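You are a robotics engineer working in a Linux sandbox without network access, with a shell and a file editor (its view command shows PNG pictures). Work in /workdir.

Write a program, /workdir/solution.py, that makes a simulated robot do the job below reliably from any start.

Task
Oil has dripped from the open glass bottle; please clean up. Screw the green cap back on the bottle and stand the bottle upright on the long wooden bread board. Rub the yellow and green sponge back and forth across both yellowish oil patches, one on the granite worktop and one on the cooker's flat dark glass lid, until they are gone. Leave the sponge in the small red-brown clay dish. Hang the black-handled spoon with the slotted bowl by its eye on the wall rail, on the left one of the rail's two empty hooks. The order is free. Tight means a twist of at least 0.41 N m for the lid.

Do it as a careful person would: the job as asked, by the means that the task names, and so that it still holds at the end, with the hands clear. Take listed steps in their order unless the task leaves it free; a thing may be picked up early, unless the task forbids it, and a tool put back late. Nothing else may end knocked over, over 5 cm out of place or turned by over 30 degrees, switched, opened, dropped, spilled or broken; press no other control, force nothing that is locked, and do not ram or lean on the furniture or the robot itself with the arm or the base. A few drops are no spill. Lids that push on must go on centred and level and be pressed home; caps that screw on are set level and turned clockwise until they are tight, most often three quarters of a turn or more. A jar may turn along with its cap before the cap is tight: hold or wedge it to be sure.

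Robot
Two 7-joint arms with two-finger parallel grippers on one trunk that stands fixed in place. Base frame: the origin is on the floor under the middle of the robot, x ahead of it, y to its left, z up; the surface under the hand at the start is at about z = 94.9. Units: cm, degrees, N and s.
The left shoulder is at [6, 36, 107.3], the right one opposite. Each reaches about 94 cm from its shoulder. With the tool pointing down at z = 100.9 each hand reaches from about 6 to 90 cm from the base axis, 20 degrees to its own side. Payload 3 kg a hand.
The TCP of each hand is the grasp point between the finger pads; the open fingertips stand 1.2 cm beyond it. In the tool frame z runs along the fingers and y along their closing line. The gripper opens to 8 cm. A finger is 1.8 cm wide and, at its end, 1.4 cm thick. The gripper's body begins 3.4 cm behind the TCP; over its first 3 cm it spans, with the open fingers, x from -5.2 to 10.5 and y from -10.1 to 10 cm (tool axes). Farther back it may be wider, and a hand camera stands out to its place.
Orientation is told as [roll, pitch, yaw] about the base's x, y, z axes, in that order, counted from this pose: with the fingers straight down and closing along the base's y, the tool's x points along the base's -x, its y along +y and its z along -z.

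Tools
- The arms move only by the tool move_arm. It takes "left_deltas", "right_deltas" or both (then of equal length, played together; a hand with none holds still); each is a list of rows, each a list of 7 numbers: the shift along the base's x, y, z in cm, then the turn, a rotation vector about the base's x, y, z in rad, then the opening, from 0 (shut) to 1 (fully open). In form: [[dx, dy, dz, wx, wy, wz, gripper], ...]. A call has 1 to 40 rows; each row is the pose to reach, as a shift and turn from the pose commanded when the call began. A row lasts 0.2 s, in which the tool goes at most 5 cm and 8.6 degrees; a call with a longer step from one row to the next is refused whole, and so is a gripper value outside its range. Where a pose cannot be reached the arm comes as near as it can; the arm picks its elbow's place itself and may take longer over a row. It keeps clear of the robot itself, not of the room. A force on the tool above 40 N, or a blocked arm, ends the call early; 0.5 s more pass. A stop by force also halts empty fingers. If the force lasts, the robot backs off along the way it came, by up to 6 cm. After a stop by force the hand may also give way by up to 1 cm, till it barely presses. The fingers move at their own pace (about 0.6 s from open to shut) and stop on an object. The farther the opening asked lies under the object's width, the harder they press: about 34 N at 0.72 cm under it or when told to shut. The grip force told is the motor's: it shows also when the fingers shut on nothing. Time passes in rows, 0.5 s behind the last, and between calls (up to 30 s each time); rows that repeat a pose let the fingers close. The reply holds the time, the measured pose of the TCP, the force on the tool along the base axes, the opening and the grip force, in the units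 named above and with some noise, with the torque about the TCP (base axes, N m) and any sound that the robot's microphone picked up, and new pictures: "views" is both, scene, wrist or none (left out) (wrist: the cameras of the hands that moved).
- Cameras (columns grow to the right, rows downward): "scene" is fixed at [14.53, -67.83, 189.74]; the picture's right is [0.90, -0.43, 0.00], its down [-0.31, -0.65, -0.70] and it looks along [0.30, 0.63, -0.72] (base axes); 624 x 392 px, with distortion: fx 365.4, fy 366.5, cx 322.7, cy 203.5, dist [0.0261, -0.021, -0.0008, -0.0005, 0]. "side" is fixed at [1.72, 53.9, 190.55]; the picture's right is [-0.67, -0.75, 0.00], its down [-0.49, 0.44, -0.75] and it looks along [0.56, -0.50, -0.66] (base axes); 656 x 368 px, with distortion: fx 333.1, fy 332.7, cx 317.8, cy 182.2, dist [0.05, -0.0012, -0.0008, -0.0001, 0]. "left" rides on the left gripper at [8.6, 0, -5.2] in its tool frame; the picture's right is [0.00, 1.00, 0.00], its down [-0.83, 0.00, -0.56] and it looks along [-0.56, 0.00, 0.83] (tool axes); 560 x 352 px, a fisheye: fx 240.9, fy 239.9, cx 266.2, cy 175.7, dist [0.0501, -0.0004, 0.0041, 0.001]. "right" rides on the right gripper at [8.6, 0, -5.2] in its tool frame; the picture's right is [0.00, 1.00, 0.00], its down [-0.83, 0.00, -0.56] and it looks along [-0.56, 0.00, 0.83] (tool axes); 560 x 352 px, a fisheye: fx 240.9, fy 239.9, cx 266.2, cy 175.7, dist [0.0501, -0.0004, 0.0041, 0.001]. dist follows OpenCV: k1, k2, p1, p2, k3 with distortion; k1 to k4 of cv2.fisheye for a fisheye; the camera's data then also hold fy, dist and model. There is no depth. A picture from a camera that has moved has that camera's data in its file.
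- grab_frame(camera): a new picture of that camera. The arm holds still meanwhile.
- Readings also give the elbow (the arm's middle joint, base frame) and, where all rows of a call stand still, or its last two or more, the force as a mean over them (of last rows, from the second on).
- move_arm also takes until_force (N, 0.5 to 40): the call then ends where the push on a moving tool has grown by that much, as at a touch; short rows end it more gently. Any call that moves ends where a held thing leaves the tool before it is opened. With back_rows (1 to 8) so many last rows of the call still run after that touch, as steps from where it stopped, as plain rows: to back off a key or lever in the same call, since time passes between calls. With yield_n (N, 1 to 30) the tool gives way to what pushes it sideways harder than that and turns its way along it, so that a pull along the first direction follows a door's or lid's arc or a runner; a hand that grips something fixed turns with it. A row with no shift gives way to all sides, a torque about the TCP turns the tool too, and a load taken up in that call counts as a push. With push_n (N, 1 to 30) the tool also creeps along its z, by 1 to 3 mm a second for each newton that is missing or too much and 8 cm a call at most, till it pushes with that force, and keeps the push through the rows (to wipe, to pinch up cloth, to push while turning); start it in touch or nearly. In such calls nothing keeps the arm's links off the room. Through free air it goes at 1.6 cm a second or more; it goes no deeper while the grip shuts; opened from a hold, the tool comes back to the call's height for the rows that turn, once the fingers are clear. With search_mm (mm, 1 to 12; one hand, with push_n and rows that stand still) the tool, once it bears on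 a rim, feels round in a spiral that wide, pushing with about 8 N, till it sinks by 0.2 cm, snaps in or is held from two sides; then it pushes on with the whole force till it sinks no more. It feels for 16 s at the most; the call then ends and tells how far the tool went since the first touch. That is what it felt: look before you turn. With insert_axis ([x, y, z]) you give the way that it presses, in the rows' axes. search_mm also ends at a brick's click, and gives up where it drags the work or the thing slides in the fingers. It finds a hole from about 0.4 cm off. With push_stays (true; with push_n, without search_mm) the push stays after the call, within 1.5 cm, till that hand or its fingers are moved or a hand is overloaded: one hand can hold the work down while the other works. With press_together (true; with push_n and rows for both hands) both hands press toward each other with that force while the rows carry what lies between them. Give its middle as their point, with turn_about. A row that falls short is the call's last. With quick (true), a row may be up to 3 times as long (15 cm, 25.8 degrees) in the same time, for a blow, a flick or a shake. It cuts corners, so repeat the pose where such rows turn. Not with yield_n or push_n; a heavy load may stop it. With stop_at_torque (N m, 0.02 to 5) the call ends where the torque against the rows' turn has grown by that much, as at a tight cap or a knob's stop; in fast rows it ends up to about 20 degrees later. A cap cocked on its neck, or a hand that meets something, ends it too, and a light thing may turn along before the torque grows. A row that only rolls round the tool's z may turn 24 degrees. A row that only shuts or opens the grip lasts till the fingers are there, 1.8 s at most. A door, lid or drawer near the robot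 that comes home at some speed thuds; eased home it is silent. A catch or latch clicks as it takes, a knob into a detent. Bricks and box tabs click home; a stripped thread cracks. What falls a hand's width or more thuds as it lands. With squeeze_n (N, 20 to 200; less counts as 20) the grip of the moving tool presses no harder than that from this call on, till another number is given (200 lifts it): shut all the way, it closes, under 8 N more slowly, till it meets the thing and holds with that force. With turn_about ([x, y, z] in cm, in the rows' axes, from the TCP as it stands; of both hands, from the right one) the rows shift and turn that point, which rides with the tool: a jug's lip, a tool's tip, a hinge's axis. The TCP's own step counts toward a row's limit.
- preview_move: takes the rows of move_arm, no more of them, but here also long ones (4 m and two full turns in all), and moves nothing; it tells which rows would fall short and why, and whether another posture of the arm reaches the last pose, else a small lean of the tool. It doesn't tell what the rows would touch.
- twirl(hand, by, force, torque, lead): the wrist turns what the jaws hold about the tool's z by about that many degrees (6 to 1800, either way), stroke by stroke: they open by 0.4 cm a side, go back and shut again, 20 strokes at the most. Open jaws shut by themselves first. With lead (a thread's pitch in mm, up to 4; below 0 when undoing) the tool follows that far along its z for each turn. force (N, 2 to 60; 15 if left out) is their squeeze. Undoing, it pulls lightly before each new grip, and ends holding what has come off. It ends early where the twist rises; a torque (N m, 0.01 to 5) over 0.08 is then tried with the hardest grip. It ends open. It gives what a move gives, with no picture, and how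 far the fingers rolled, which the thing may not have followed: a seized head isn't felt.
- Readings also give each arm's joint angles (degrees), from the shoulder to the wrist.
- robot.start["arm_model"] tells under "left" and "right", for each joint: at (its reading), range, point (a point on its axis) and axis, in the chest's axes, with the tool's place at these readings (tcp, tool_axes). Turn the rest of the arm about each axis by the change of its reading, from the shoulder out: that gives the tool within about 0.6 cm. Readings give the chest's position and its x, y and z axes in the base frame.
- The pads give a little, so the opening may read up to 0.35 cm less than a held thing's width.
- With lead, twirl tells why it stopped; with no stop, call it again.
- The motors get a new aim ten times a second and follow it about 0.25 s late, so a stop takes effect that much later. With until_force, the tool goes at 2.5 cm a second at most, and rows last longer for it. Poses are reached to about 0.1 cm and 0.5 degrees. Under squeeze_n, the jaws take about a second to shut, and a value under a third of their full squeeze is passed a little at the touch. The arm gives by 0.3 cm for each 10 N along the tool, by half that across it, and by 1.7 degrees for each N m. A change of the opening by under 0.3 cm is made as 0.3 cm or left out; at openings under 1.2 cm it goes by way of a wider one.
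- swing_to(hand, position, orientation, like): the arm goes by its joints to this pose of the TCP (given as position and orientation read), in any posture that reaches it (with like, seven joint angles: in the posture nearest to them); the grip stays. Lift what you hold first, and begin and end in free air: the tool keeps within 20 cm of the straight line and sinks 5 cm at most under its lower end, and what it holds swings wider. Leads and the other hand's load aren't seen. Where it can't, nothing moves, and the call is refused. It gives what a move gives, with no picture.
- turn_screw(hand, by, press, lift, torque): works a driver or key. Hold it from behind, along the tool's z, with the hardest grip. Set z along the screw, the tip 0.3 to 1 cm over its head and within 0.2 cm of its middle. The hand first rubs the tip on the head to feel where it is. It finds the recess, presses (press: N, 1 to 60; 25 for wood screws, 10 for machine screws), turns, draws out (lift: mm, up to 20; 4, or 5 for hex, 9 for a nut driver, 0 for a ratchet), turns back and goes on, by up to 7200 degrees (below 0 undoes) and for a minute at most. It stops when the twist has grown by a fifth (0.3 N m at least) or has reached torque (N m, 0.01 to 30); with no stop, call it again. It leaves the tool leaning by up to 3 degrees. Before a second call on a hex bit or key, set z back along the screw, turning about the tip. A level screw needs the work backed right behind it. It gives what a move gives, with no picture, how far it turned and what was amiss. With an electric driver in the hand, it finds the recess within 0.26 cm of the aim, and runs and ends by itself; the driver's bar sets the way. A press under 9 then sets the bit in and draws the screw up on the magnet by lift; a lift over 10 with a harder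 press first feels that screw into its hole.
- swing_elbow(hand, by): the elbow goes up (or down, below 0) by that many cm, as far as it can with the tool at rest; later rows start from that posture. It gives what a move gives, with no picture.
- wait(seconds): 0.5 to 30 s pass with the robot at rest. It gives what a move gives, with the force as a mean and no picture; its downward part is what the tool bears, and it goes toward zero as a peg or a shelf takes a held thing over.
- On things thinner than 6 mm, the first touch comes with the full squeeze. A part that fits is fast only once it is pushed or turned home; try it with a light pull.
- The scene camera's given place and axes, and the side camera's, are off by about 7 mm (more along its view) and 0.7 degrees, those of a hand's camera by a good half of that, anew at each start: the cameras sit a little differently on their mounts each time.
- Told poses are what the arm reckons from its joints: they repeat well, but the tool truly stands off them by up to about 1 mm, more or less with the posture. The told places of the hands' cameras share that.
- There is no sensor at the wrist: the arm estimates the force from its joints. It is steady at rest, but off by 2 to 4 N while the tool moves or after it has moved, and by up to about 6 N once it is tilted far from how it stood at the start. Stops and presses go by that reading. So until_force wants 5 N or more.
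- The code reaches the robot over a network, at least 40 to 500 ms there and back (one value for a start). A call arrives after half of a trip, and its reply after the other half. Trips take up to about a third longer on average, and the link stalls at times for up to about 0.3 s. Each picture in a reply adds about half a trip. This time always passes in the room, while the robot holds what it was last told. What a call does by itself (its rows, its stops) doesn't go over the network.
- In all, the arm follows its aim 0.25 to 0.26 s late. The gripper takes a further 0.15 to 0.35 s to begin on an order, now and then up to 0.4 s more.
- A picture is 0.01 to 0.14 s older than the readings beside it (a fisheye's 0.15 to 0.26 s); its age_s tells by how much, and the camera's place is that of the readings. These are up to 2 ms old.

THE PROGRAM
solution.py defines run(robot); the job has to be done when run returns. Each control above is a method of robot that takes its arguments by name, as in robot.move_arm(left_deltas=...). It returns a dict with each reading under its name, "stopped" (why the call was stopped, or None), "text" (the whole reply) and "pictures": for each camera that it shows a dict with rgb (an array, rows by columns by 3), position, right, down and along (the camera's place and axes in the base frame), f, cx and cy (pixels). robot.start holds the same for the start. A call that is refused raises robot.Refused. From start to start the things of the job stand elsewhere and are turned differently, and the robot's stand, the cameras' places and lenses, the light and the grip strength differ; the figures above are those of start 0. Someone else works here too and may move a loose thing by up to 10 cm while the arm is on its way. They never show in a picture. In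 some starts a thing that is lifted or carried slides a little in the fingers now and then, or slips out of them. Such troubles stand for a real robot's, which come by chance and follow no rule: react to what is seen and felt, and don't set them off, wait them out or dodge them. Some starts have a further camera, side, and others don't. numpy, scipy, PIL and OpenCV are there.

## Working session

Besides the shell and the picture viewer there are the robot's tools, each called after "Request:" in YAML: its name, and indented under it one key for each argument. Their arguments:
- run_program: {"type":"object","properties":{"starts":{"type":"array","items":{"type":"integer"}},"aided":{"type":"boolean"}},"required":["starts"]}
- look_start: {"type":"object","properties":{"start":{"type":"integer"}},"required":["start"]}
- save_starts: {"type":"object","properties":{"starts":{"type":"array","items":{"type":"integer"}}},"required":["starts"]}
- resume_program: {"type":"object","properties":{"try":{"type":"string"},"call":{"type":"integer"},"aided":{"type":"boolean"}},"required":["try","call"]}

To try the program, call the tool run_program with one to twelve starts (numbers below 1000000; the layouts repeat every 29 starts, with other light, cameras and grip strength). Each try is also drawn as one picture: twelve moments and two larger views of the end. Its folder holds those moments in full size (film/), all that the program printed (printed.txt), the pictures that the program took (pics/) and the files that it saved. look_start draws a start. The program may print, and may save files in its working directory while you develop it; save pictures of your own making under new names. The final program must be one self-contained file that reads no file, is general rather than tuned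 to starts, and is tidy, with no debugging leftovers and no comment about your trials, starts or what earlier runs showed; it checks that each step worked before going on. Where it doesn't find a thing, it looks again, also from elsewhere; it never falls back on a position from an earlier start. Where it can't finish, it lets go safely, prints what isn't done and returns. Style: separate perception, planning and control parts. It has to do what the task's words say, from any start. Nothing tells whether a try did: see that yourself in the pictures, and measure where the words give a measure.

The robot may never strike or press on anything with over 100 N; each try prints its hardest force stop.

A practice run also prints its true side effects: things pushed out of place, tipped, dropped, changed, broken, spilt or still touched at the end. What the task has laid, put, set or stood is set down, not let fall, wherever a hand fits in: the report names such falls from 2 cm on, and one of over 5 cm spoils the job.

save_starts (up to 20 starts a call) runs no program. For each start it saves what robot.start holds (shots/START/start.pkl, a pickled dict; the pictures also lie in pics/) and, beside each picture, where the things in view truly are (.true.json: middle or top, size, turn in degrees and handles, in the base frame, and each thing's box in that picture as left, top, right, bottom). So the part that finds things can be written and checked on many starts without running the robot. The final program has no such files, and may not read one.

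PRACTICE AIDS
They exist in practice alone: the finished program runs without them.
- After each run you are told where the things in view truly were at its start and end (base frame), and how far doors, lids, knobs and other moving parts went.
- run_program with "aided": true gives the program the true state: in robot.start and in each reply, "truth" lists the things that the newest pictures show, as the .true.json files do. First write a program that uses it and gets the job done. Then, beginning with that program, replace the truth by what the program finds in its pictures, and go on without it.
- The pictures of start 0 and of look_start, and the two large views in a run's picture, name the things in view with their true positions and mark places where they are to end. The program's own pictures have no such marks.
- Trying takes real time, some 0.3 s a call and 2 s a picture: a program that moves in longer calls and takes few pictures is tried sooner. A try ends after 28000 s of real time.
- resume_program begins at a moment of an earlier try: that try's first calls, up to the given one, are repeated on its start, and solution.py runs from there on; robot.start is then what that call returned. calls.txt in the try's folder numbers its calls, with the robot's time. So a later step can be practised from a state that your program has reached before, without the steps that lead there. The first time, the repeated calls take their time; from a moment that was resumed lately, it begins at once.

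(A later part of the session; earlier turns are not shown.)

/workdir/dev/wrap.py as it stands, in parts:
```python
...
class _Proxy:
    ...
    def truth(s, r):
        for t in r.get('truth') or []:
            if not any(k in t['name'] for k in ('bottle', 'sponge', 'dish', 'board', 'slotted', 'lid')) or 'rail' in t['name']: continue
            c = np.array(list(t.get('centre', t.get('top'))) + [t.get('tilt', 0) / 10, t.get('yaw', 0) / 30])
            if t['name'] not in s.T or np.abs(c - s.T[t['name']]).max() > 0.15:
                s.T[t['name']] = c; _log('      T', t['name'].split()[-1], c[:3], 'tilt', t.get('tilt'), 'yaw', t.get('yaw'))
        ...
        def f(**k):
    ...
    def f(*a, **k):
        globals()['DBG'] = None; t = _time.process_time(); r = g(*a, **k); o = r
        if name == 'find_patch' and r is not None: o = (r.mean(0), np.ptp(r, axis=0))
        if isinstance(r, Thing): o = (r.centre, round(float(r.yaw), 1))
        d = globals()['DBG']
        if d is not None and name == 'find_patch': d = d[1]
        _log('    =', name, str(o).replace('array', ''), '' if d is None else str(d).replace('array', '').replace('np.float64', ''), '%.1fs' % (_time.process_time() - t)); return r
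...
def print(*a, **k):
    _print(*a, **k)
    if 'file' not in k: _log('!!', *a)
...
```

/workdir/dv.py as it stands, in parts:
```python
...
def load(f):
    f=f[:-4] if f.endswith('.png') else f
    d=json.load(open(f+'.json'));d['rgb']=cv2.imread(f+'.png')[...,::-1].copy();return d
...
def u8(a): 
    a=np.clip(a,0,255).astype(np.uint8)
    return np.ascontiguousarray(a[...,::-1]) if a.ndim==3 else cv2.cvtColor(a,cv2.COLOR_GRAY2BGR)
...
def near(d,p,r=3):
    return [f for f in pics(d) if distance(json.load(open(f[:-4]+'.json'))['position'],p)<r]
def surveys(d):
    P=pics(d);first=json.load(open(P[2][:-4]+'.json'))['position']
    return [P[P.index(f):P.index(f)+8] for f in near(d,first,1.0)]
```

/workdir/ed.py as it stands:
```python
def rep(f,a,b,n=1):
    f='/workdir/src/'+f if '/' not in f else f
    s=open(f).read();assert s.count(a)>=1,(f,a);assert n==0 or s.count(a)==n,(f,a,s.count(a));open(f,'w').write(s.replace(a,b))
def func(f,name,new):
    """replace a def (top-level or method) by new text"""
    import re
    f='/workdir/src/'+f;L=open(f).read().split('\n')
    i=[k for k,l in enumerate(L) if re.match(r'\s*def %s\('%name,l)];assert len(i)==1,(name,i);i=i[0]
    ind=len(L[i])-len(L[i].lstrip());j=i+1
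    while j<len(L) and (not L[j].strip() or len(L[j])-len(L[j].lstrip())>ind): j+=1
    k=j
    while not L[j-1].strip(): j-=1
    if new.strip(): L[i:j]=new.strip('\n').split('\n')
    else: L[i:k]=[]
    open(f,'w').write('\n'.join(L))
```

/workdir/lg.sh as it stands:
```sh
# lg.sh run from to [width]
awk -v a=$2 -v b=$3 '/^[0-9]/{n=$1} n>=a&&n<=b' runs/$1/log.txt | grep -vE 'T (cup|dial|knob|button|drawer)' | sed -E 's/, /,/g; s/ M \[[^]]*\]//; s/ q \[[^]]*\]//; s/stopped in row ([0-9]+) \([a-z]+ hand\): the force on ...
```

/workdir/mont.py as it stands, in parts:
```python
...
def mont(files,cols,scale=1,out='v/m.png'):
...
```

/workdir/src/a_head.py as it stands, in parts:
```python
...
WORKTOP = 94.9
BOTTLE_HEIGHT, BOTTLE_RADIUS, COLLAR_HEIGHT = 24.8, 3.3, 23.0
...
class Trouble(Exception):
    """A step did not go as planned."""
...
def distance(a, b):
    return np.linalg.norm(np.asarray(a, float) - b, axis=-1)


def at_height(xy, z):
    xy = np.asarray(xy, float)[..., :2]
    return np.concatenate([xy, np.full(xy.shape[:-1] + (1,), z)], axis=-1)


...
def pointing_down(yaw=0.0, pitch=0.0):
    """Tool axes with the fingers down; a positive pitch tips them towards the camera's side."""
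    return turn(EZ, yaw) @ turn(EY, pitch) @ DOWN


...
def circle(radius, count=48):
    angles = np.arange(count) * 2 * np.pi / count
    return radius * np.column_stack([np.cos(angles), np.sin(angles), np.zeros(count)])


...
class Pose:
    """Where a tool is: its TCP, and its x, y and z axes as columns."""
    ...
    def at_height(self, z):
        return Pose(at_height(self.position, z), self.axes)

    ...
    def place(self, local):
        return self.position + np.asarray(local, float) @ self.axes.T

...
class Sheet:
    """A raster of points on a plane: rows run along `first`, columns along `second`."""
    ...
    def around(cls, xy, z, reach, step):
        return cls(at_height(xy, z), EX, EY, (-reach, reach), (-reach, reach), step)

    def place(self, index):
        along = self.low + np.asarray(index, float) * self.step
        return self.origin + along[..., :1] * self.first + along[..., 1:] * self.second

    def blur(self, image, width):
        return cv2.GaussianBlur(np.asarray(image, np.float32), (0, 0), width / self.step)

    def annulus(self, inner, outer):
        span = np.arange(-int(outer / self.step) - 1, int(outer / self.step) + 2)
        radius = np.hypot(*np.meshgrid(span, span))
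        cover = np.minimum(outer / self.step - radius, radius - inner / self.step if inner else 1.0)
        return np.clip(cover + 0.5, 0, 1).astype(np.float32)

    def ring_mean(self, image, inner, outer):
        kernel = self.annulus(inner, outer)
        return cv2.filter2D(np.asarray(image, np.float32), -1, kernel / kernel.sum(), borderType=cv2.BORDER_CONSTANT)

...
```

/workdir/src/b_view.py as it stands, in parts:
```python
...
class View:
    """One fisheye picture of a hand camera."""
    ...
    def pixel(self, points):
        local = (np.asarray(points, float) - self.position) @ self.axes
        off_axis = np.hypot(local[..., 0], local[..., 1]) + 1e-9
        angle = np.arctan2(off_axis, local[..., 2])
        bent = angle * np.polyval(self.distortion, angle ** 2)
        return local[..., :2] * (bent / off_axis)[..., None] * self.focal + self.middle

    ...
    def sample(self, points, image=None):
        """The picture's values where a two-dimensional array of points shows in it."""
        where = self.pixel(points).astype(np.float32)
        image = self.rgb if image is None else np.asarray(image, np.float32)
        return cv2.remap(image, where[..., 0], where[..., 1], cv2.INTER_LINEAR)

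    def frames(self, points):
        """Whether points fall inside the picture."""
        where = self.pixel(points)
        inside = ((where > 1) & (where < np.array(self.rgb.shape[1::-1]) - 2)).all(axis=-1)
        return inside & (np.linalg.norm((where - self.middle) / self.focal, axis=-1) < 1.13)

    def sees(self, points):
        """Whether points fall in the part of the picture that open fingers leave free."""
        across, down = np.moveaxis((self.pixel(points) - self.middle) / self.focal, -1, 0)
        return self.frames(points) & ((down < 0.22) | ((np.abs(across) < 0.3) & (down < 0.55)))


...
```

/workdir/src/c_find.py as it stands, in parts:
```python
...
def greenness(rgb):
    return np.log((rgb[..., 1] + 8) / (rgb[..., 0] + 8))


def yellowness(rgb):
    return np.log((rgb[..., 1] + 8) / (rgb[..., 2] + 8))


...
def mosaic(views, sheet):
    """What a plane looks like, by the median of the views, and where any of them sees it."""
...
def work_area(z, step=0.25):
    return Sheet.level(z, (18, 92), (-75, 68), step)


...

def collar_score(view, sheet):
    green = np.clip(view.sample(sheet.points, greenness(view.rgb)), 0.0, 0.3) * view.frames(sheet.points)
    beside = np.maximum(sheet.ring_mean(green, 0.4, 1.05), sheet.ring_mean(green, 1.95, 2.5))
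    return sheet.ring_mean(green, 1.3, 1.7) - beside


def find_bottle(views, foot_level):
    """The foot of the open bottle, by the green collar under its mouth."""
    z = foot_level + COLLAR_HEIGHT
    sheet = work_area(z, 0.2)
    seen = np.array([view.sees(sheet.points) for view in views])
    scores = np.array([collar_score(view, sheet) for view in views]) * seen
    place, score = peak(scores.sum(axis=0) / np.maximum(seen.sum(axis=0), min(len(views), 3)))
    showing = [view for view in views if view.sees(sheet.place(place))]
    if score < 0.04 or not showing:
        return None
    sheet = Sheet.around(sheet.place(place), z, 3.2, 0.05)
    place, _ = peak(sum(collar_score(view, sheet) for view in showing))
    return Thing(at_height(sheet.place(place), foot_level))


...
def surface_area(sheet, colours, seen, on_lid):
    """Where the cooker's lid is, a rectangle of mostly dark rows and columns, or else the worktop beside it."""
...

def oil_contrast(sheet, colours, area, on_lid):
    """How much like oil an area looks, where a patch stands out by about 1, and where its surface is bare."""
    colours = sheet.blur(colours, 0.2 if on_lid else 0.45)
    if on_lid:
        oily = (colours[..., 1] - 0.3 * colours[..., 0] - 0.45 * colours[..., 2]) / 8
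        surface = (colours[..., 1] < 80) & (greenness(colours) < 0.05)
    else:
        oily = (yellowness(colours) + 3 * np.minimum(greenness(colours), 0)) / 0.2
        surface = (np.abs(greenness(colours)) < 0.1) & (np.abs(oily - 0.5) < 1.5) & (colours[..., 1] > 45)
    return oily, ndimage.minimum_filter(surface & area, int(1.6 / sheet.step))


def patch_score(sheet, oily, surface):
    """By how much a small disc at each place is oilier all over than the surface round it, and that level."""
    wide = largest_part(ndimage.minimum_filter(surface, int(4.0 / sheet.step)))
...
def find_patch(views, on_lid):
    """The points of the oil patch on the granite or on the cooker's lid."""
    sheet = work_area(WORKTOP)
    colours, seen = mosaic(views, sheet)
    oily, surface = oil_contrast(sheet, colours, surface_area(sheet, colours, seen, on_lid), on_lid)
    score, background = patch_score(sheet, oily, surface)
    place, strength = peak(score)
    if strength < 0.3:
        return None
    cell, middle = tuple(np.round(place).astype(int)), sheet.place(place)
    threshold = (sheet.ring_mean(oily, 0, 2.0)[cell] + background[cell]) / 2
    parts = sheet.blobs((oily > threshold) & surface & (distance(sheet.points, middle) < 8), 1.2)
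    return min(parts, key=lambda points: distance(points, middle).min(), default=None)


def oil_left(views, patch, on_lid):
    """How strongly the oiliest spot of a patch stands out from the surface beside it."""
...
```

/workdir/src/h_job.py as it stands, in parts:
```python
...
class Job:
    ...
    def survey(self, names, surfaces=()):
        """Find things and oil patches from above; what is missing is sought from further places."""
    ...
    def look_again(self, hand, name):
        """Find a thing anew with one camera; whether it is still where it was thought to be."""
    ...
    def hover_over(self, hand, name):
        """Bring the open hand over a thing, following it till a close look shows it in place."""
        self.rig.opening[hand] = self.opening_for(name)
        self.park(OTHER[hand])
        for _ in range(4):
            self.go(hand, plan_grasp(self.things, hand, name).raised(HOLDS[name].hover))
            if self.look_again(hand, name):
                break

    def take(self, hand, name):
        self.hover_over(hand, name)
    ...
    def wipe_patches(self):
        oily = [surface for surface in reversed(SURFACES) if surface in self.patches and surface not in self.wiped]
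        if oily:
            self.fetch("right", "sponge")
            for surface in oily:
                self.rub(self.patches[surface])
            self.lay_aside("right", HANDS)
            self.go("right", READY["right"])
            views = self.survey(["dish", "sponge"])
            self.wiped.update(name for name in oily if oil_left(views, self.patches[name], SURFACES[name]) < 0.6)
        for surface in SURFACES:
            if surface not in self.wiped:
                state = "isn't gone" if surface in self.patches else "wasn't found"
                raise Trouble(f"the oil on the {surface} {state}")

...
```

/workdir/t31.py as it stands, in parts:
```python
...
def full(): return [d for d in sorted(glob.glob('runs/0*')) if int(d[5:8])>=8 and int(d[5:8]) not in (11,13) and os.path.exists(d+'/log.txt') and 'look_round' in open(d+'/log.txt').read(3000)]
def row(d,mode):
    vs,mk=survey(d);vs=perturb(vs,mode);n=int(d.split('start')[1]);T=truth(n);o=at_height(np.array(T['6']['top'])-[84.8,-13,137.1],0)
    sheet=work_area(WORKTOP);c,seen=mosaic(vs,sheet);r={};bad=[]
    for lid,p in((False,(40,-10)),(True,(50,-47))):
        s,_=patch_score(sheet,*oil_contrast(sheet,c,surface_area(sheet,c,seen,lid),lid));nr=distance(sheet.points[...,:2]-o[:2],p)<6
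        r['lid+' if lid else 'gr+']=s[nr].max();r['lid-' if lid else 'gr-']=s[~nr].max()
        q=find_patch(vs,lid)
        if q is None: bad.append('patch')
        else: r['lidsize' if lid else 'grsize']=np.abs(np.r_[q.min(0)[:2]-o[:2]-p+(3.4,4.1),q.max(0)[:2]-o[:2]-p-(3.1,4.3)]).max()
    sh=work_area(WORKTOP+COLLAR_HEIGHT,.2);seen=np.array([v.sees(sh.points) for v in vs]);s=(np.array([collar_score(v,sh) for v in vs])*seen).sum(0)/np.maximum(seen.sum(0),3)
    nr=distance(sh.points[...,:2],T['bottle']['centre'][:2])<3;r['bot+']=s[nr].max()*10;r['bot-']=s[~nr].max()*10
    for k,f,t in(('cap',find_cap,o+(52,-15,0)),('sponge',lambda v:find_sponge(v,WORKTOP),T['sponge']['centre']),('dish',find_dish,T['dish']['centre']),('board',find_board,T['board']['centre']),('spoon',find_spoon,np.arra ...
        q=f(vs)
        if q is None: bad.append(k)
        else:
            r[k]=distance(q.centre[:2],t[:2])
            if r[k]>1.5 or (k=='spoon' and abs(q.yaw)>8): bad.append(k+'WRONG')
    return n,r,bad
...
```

View /workdir/v/m.png

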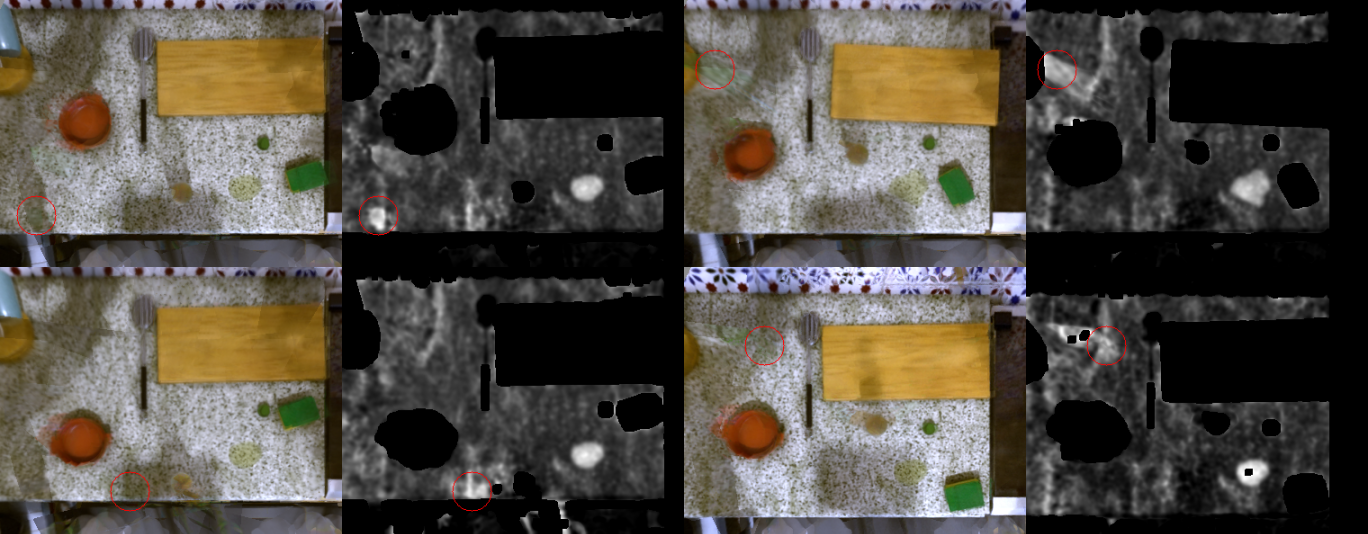

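```bash
cd /workdir && cat > t33.py <<'EOF'
from t31 import *
D=[]
for d in full():
    vs,mk=survey(d);n=int(d.split('start')[1]);T=truth(n);o=at_height(np.array(T['6']['top'])-[84.8,-13,137.1],0)
    sheet=work_area(WORKTOP);c,seen=mosaic(vs,sheet);area=surface_area(sheet,c,seen,False);cnt=sum(v.sees(sheet.points) for v in vs)
    D.append((n,sheet.blur(c,.45),area,cnt,distance(sheet.points[...,:2]-o[:2],(40,-10))<6))
print('views on patch',[int(np.median(x[3][x[4]])) for x in D])
def ev(name,f,mc=0):
    R=[]
    for n,c,area,cnt,nr in D:
        oily=f(c[...,0],c[...,1],c[...,2]);surf=ndimage.minimum_filter((np.abs(greenness(c))<.1)&(np.abs(oily-.5)<1.5)&(c[...,1]>45)&area,6)
        s,_=patch_score(sheet,oily,surf);s=s*np.minimum(cnt/mc,1) if mc else s;R.append((s[nr].max(),s[~nr].max()))
    R=np.array(R);print(name,'true',np.sort(R[:,0])[[0,1,14,-1]],'false',np.sort(R[:,1])[[14,-2,-1]],'ratio',np.sort(R[:,1]/R[:,0])[[14,-3,-2,-1]])
ev('log',lambda r,g,b:(np.log((g+8)/(b+8))+3*np.minimum(np.log((g+8)/(r+8)),0))/.2)
ev('lin',lambda r,g,b:(g-b+3*np.minimum(g-r,0))/24)
for k in (.1,.2,.3):
  for m in (1,2,3):
    ev(f'lin k{k} m{m}',lambda r,g,b:(np.minimum(g,r)-b+m*np.minimum(g-r,0)+k*(g-120))/24)
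ev('cnt',lambda r,g,b:(np.minimum(g,r)-b+2*np.minimum(g-r,0)+.15*(g-120))/24,4)
EOF
python3 t33.py 2>/dev/null
```

```text
views on patch [8, 7, 8, 7, 8, 8, 7, 8, 8, 8, 8, 7, 8, 8, 8, 8, 8, 7, 7, 8, 7, 7, 8, 7, 7, 7, 7, 8]
log true [0.96 0.97 1.26 1.59] false [0.5  0.73 0.97] ratio [0.41 0.57 0.59 0.82]
lin true [0.92 0.99 1.22 1.5 ] false [0.32 0.57 0.61] ratio [0.26 0.46 0.46 0.51]
lin k0.1 m1 true [0.83 0.89 1.14 1.42] false [0.3  0.44 0.46] ratio [0.27 0.34 0.34 0.34]
lin k0.1 m2 true [0.84 0.91 1.15 1.46] false [0.26 0.4  0.42] ratio [0.23 0.3  0.32 0.38]
lin k0.1 m3 true [0.86 0.94 1.17 1.5 ] false [0.25 0.44 0.47] ratio [0.22 0.33 0.37 0.42]
lin k0.2 m1 true [0.79 0.86 1.1  1.4 ] false [0.23 0.35 0.36] ratio [0.22 0.27 0.27 0.28]
lin k0.2 m2 true [0.8  0.89 1.11 1.44] false [0.24 0.33 0.35] ratio [0.22 0.29 0.29 0.3 ]
lin k0.2 m3 true [0.82 0.91 1.14 1.47] false [0.28 0.41 0.43] ratio [0.24 0.37 0.37 0.38]
lin k0.3 m1 true [0.74 0.8  1.05 1.33] false [0.21 0.29 0.29] ratio [0.2  0.27 0.28 0.29]
lin k0.3 m2 true [0.75 0.84 1.07 1.37] false [0.23 0.34 0.35] ratio [0.22 0.32 0.32 0.34]
lin k0.3 m3 true [0.76 0.86 1.08 1.4 ] false [0.29 0.48 0.48] ratio [0.28 0.43 0.43 0.46]
cnt true [0.82 0.91 1.13 1.46] false [0.21 0.35 0.37] ratio [0.19 0.25 0.28 0.31]
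```

```bash
cd /workdir && python3 - <<'EOF'
from ed import *
func('c_find.py','oil_contrast','''
def oil_contrast(sheet, colours, area, on_lid):
    """How much like oil an area looks, where a patch stands out by about 1, and where its surface is bare."""
    colours = sheet.blur(colours, 0.2 if on_lid else 0.45)
    red, green, blue = np.moveaxis(colours, -1, 0)
    if on_lid:
        oily = (green - 0.3 * red - 0.45 * blue) / 8
        surface = (green < 80) & (greenness(colours) < 0.05)
    else:
        yellow, orange = np.minimum(red, green) - blue, np.maximum(red - green, 0)
        oily = (yellow - 1.5 * orange + 0.2 * (green - GRANITE_GREY)) / 24  # shadows are yellowish too, but darker
        surface = (np.abs(greenness(colours)) < 0.1) & (np.abs(oily - 0.75) < 1.75) & (green > 45)
    return oily, ndimage.minimum_filter(surface & area, int(1.6 / sheet.step))
''')
rep('c_find.py','if strength < 0.3:','if strength < 0.45:')
EOF
cat > t34.py <<'EOF'
from t31 import *
R=[];B=[]
for d in full():
    vs,mk=survey(d);n=int(d.split('start')[1]);S=surveys(d);T=truth(n)
    P=[find_patch(vs,l) for l in (False,True)]
    R.append([n]+[oil_left([mk(f) for f in s],p,l) for s in (S[0],S[-1]) for p,l in zip(P,(False,True))])
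    sh=Sheet.around(T['bottle']['centre'],WORKTOP+COLLAR_HEIGHT,4,.2)
    sc=[round(float(collar_score(v,sh)[18:23,18:23].max())*10,1) for v in vs if v.sees(sh.points[20,20])];B.append((np.sum(sc)/max(len(sc),3),n,T['bottle']['centre'][:2],sc,d))
R=np.array(R);print(np.sort(R[:,1:],0)[[0,1,14,-5,-4,-3,-2,-1]].T)
B.sort()
for b in B[:5]:print(b[:4])
ims=[]
for b in B[:2]:
    vs,mk=survey(b[4]);sh=Sheet.around(b[2],WORKTOP+COLLAR_HEIGHT,4,.05);ims+=[u8(v.sample(sh.points)*1.3) for v in vs if v.sees(sh.points[80,80])]
mont(ims,8,1.0)
EOF
python3 t34.py 2>/dev/null
```

```text
[[0.87 1.01 1.3  1.45 1.49 1.55 1.57 1.66]
 [1.13 1.14 1.32 1.48 1.49 1.49 1.5  1.5 ]
 [0.08 0.09 0.14 0.19 0.19 0.2  0.2  0.21]
 [0.13 0.13 0.23 0.29 0.32 1.49 1.49 1.57]]
(np.float64(0.39999999999999997), 3023, [52.6, 6.3], [1.2])
(np.float64(0.43333333333333335), 2008, [52.6, 6.3], [1.3])
(np.float64(0.43333333333333335), 6026, [52.4, 8.5], [1.3])
(np.float64(0.43333333333333335), 7023, [51.7, 7.6], [1.3])
(np.float64(0.66), 20890, [37.5, 3.1], [0.6, 0.9, 0.7, 0.7, 0.4])
```

View /workdir/v/m.png

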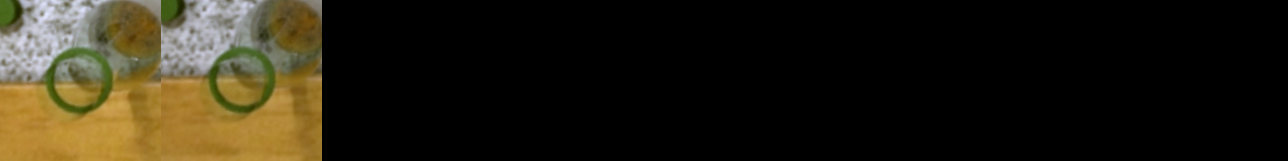

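```bash
cd /workdir && cat > t35.py <<'EOF'
from t31 import *
import re
A=[];Sg=[]
for d in full():
    vs,mk=survey(d);n=int(d.split('start')[1]);T=truth(n);b=T['bottle']['centre'][:2]
    sh=work_area(WORKTOP+COLLAR_HEIGHT,.2);seen=np.array([v.sees(sh.points) for v in vs]);s=(np.array([collar_score(v,sh) for v in vs])*seen).sum(0);c=np.maximum(seen.sum(0),1);nr=distance(sh.points[...,:2],b)<3
    A.append([f(x) for x in (s/np.sqrt(c),s/(c+1)) for f in (lambda x:x[nr].max(),lambda x:x[~nr].max())])
    L=open(d+'/log.txt').read().split('\n')
    for i,l in enumerate(L):
        m=re.search(r'= find_bottle \(\((\[.*?\])',l)
        if not m: continue
        j=i-1
        while not L[j][0].isdigit(): j-=1
        if 'survey' in L[j]: continue
        p=np.array(eval(m[1]));q=re.search(r' R (\[.*?\]) (\[.*?\])',L[j]);tp=Pose(np.array(eval(q[1])),pointing_down(eval(q[2])[2]))
        fs=near(d,tp.place([8.6,0,-5.2]),.15)
        if not fs: continue
        v=mk(fs[0]);sh=work_area(p[2]+COLLAR_HEIGHT,.2);x=collar_score(v,sh)*v.sees(sh.points);nr=distance(sh.points[...,:2],p[:2])<3
        Sg.append((x[nr].max(),x[~nr].max(),n,int(L[j].split()[0])))
A=np.array(A)*10;print(np.sort(A,0)[[0,1,14,-2,-1]].T)
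Sg=np.array(Sg);print(len(Sg),np.sort(Sg[:,:2]*10,0)[[0,1,2,5,len(Sg)//2,-5,-2,-1]].T,np.sort(Sg[:,1]/Sg[:,0])[-5:]);print(Sg[np.argsort(Sg[:,0])[:3],2:])
EOF
python3 t35.py 2>&1 | tail -12
```

```text
[[0.97 1.04 1.63 2.2  2.37]
 [0.31 0.34 0.46 0.63 0.64]
 [0.36 0.42 0.66 0.95 1.03]
 [0.15 0.15 0.23 0.32 0.32]]
141 [[0.79 0.79 0.79 0.86 1.25 1.68 1.71 1.74]
 [0.12 0.15 0.15 0.19 0.35 0.66 0.7  0.77]] [0.53 0.53 0.53 0.65 0.68]
[[22298.    45.]
 [22298.    41.]
 [22298.    38.]]
```

```bash
cd /workdir && python3 - <<'EOF' 2>&1 | tail
s=open('t35.py').read().replace("        Sg.append(","        k=np.unravel_index(np.argmax(x*~nr),x.shape);W.append((x[k]/x[nr].max(),n,v,sh.points[k],at_height(p,p[2]+COLLAR_HEIGHT)))\n        Sg.append(").replace('A=[];','W=[];A=[];')
exec(s)
W.sort(key=lambda w:-w[0]);ims=[];done=set()
pickle.dump([(w[1],w[2].__dict__,w[4]) for w in W],open('v/collar.pkl','wb'))
for w in W:
    if w[1] in done: continue
    done.add(w[1]);im=u8(w[2].rgb)
    cv2.polylines(im,[w[2].pixel(w[3]+circle(1.5)).round().astype(int)],True,(0,0,255));ims.append(im)
    if len(ims)==6:break
mont(ims,3,0.7)
EOF
```

```text
[[0.97 1.04 1.63 2.2  2.37]
 [0.31 0.34 0.46 0.63 0.64]
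 [0.36 0.42 0.66 0.95 1.03]
 [0.15 0.15 0.23 0.32 0.32]]
141 [[0.79 0.79 0.79 0.86 1.25 1.68 1.71 1.74]
 [0.12 0.15 0.15 0.19 0.35 0.66 0.7  0.77]] [0.53 0.53 0.53 0.65 0.68]
[[22298.    45.]
 [22298.    41.]
 [22298.    38.]]
```

View /workdir/v/m.png

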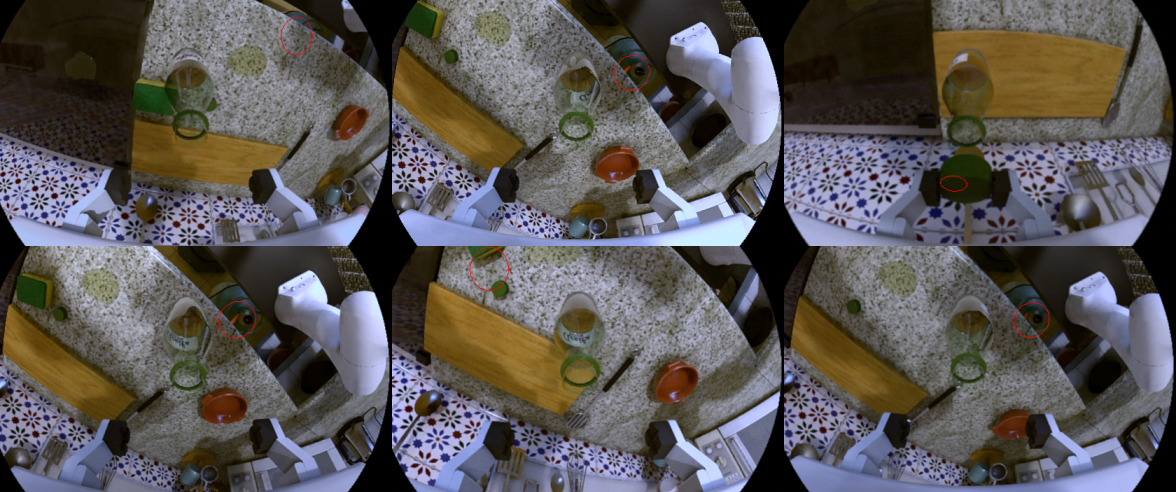

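```bash
cd /workdir && cat > t36.py <<'EOF'
from t31 import *
W=pickle.load(open('v/collar.pkl','rb'))
def sectors(sheet,img,n):
    ring=sheet.annulus(1.3,1.7);o=np.indices(ring.shape)-len(ring)//2;a=np.arctan2(*o)
    return np.array([cv2.filter2D(img,-1,(k/k.sum()).astype(np.float32),borderType=0) for k in (ring*(np.cos(a-i*2*np.pi/n)>np.cos(np.pi/n)-1e-6) for i in range(n))])
def scores(v,sheet):
    g=(np.clip(v.sample(sheet.points,greenness(v.rgb)),0,.3)*v.frames(sheet.points)).astype(np.float32)
    i,o=sheet.ring_mean(g,.4,1.05),sheet.ring_mean(g,1.95,2.5);b=np.maximum(i,o);s4=np.sort(sectors(sheet,g,4),0);s8=np.sort(sectors(sheet,g,8),0)
    g2=np.minimum(g,.12);c=sheet.ring_mean(g2,1.3,1.7)-np.maximum(sheet.ring_mean(g2,.4,1.05),sheet.ring_mean(g2,1.95,2.5))
    y=np.clip(v.sample(sheet.points,yellowness(v.rgb))/.5,0,1);g3=np.minimum(g,.2)*y;c3=sheet.ring_mean(g3,1.3,1.7)-np.maximum(sheet.ring_mean(g3,.4,1.05),sheet.ring_mean(g3,1.95,2.5))
    b3=np.maximum(sheet.ring_mean(g3,.4,1.05),sheet.ring_mean(g3,1.95,2.5))
    return np.array([s4.mean(0)-b,s4[:2].mean(0)-b,s8[:5].mean(0)-b,c,c3,np.sort(sectors(sheet,g3.astype(np.float32),4),0)[:2].mean(0)-b3])*v.sees(sheet.points)
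R=[]
for n,dct,p in W:
    v=View.__new__(View);v.__dict__.update(dct);sh=work_area(p[2],.2);x=scores(v,sh);nr=distance(sh.points,p)<3;R.append([x[:,nr].max(1),x[:,~nr].max(1)])
def rep(R):
    R=np.array(R)*10
    for k in range(R.shape[2]):print(k,'true',np.sort(R[:,0,k])[[0,1,3,len(R)//2]],'false',np.sort(R[:,1,k])[[len(R)//2,-3,-2,-1]],'ratio',np.sort(R[:,1,k]/R[:,0,k])[-3:])
rep(R);R=[]
for d in full():
    vs,mk=survey(d);b=truth(int(d.split('start')[1]))['bottle']['centre'][:2];sh=work_area(WORKTOP+COLLAR_HEIGHT,.2);nr=distance(sh.points[...,:2],b)<3
    x=sum(scores(v,sh) for v in vs)/np.sqrt(np.maximum(sum(v.sees(sh.points) for v in vs),1));R.append([x[:,nr].max(1),x[:,~nr].max(1)])
rep(R)
EOF
python3 t36.py 2>&1 | tail -12
```

```text
0 true [0.81 0.81 0.84 1.25] false [0.35 0.68 0.74 0.74] ratio [0.53 0.68 0.68]
1 true [0.35 0.35 0.38 0.99] false [0.05 0.23 0.23 0.56] ratio [0.2  0.2  0.45]
2 true [0.33 0.36 0.36 0.94] false [0.03 0.11 0.13 0.13] ratio [0.16 0.16 0.16]
3 true [0.31 0.36 0.36 0.5 ] false [0.16 0.33 0.35 0.37] ratio [0.73 0.74 0.76]
4 true [0.86 0.87 0.87 1.17] false [0.16 0.43 0.47 0.49] ratio [0.36 0.38 0.41]
5 true [0.42 0.53 0.53 0.97] false [0.   0.09 0.16 0.38] ratio [0.11 0.15 0.33]
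0 true [0.96 1.03 1.23 1.63] false [0.47 0.55 0.62 0.65] ratio [0.47 0.49 0.49]
1 true [0.33 0.52 0.63 1.11] false [0.11 0.28 0.35 0.37] ratio [0.39 0.53 1.06]
2 true [0.49 0.5  0.63 1.13] false [0.08 0.18 0.19 0.45] ratio [0.18 0.36 0.5 ]
3 true [0.31 0.35 0.49 0.72] false [0.25 0.27 0.29 0.32] ratio [0.61 0.67 0.7 ]
4 true [1.09 1.13 1.2  1.62] false [0.24 0.34 0.39 0.48] ratio [0.22 0.27 0.4 ]
5 true [0.65 0.68 0.74 1.14] false [0.09 0.2  0.27 0.3 ] ratio [0.2  0.24 0.33]
```

```bash
cd /workdir && python3 - <<'EOF'
from ed import *
func('c_find.py','collar_score','''
def collar_score(view, sheet):
    """By how much a ring round each point is more olive green than what lies inside and outside it."""
    olive = np.clip(greenness(view.rgb), 0, 0.2) * np.clip(2 * yellowness(view.rgb), 0, 1)
    olive = view.sample(sheet.points, olive) * view.frames(sheet.points)
    beside = np.maximum(sheet.ring_mean(olive, 0.4, 1.05), sheet.ring_mean(olive, 1.95, 2.5))
    return sheet.ring_mean(olive, 1.3, 1.7) - beside
''')
rep('c_find.py','np.maximum(seen.sum(axis=0), min(len(views), 3)))','np.sqrt(np.maximum(seen.sum(axis=0), 1)))')
rep('c_find.py','score < 0.04 or','score < 0.06 or')
rep('h_job.py','''            if self.look_again(hand, name):
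                break
''','''            if self.look_again(hand, name):
                return
        raise Trouble(f"the {name} is somewhere else at each look")
''')
rep('h_job.py','SURFACES[name]) < 0.6','SURFACES[name]) < 0.5')
s=open('t31.py').read().replace('/np.maximum(seen.sum(0),3)','/np.sqrt(np.maximum(seen.sum(0),1))');open('t31.py','w').write(s)
EOF
python3 - <<'EOF'
import sys;sys.path.insert(0,'/workdir')
import os;os.chdir('/workdir')
from t31 import *
E=[]
for n,dct,p in pickle.load(open('v/collar.pkl','rb')):
    v=View.__new__(View);v.__dict__.update(dct);b=find_bottle([v],p[2]-COLLAR_HEIGHT);E.append((b.centre-p)[:2]@v.axes[:2,:2])
E=np.array(E);print(E.mean(0),E.std(0),np.abs(E).max(0))
EOF
cd /workdir; (python3 t31.py x g0.8 g1.25 s0.75 r1.04 > v/p1.txt 2>&1 & python3 t31.py s1.3 b1.2 n5 r0.96 > v/p2.txt 2>&1; wait); cat v/p1.txt v/p2.txt | sed -E 's/\([0-9]+\) / /g'
```

```text
[-0.01 -0.04] [0.02 0.08] [0.13 0.42]
x 28 gr+ 0.80..1.42 gr- 0.15..0.33 grsize 0.15..1.90 lid+ 0.76..1.19 lid- 0.16..0.32 lidsize 0.10..0.40 bot+ 1.06..1.94 bot- 0.16..0.43 cap 0.01..0.16 sponge 0.02..0.24 dish 0.01..0.40 board 0.01..0.40 spoon 0.09..0.39 []
g0.8 28 gr+ 0.66..1.13 gr- 0.13..0.33 grsize 0.10..1.90 lid+ 0.75..1.20 lid- 0.12..0.33 lidsize 0.10..0.65 bot+ 0.97..1.78 bot- 0.16..0.43 cap 0.02..0.18 sponge 0.03..0.23 dish 0.02..0.37 board 0.04..0.50 spoon 0.07..0.33 []
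g1.25 28 gr+ -0.00..1.74 gr- 0.15..0.40 grsize 0.15..1.90 lid+ 0.70..1.09 lid- 0.13..0.31 lidsize 0.15..0.40 bot+ 1.04..1.99 bot- 0.15..0.38 cap 0.01..0.17 sponge 0.01..0.24 dish 0.03..0.46 board 0.06..0.55 spoon 0.09..0.45 [(3023, ['patch'])]
s0.75 28 gr+ 0.56..1.01 gr- 0.16..0.28 grsize 0.15..1.90 lid+ 0.63..0.97 lid- 0.13..0.29 lidsize 0.15..0.40 bot+ 0.90..1.73 bot- 0.14..0.39 sponge 0.03..0.23 dish 0.01..0.32 board 0.06..0.41 spoon 0.09..0.37 [(1005, ['cap']), (4011, ['sponge'])]
r1.04 28 gr+ -0.00..1.43 gr- 0.13..0.57 grsize 0.15..1.90 lid+ 0.74..1.16 lid- 0.15..0.31 lidsize 0.10..0.40 bot+ 1.00..1.89 bot- 0.15..0.41 cap 0.02..0.23 sponge 0.02..0.24 dish 0.05..0.43 board 0.05..0.62 spoon 0.09..0.37 [(2008, ['patch']), (3023, ['patch'])]
s1.3 28 gr+ -0.00..1.85 gr- 0.16..0.50 grsize 0.15..1.90 lid+ 0.91..1.44 lid- 0.20..0.40 lidsize 0.10..0.65 bot+ 1.01..2.00 bot- 0.17..0.45 cap 0.01..0.17 sponge 0.03..0.25 dish 0.06..0.47 board 0.01..0.65 spoon 0.09..0.39 [(3023, ['patch'])]
b1.2 28 gr+ 0.80..1.42 gr- 0.15..0.32 grsize 0.15..1.90 lid+ 0.74..1.20 lid- 0.17..0.32 lidsize 0.10..0.65 bot+ 0.85..1.80 bot- 0.14..0.29 cap 0.05..0.19 sponge 0.03..0.24 dish 0.04..0.38 board 0.01..0.49 spoon 0.12..0.35 []
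n5 28 gr+ 0.79..1.44 gr- 0.12..0.29 grsize 0.10..1.90 lid+ 0.79..1.23 lid- 0.11..0.27 lidsize 0.15..0.65 bot+ 0.78..1.66 bot- 0.14..0.29 cap 0.04..0.19 sponge 0.02..0.24 dish 0.02..0.37 board 0.04..0.50 spoon 0.09..0.45 []
r0.96 28 gr+ 0.78..1.34 gr- 0.13..0.42 grsize 0.10..1.90 lid+ 0.77..1.22 lid- 0.16..0.33 lidsize 0.10..0.40 bot+ 1.01..1.98 bot- 0.16..0.45 cap 0.04..0.18 sponge 0.02..0.24 dish 0.02..0.38 board 0.03..0.31 spoon 0.09..0.39 []
```

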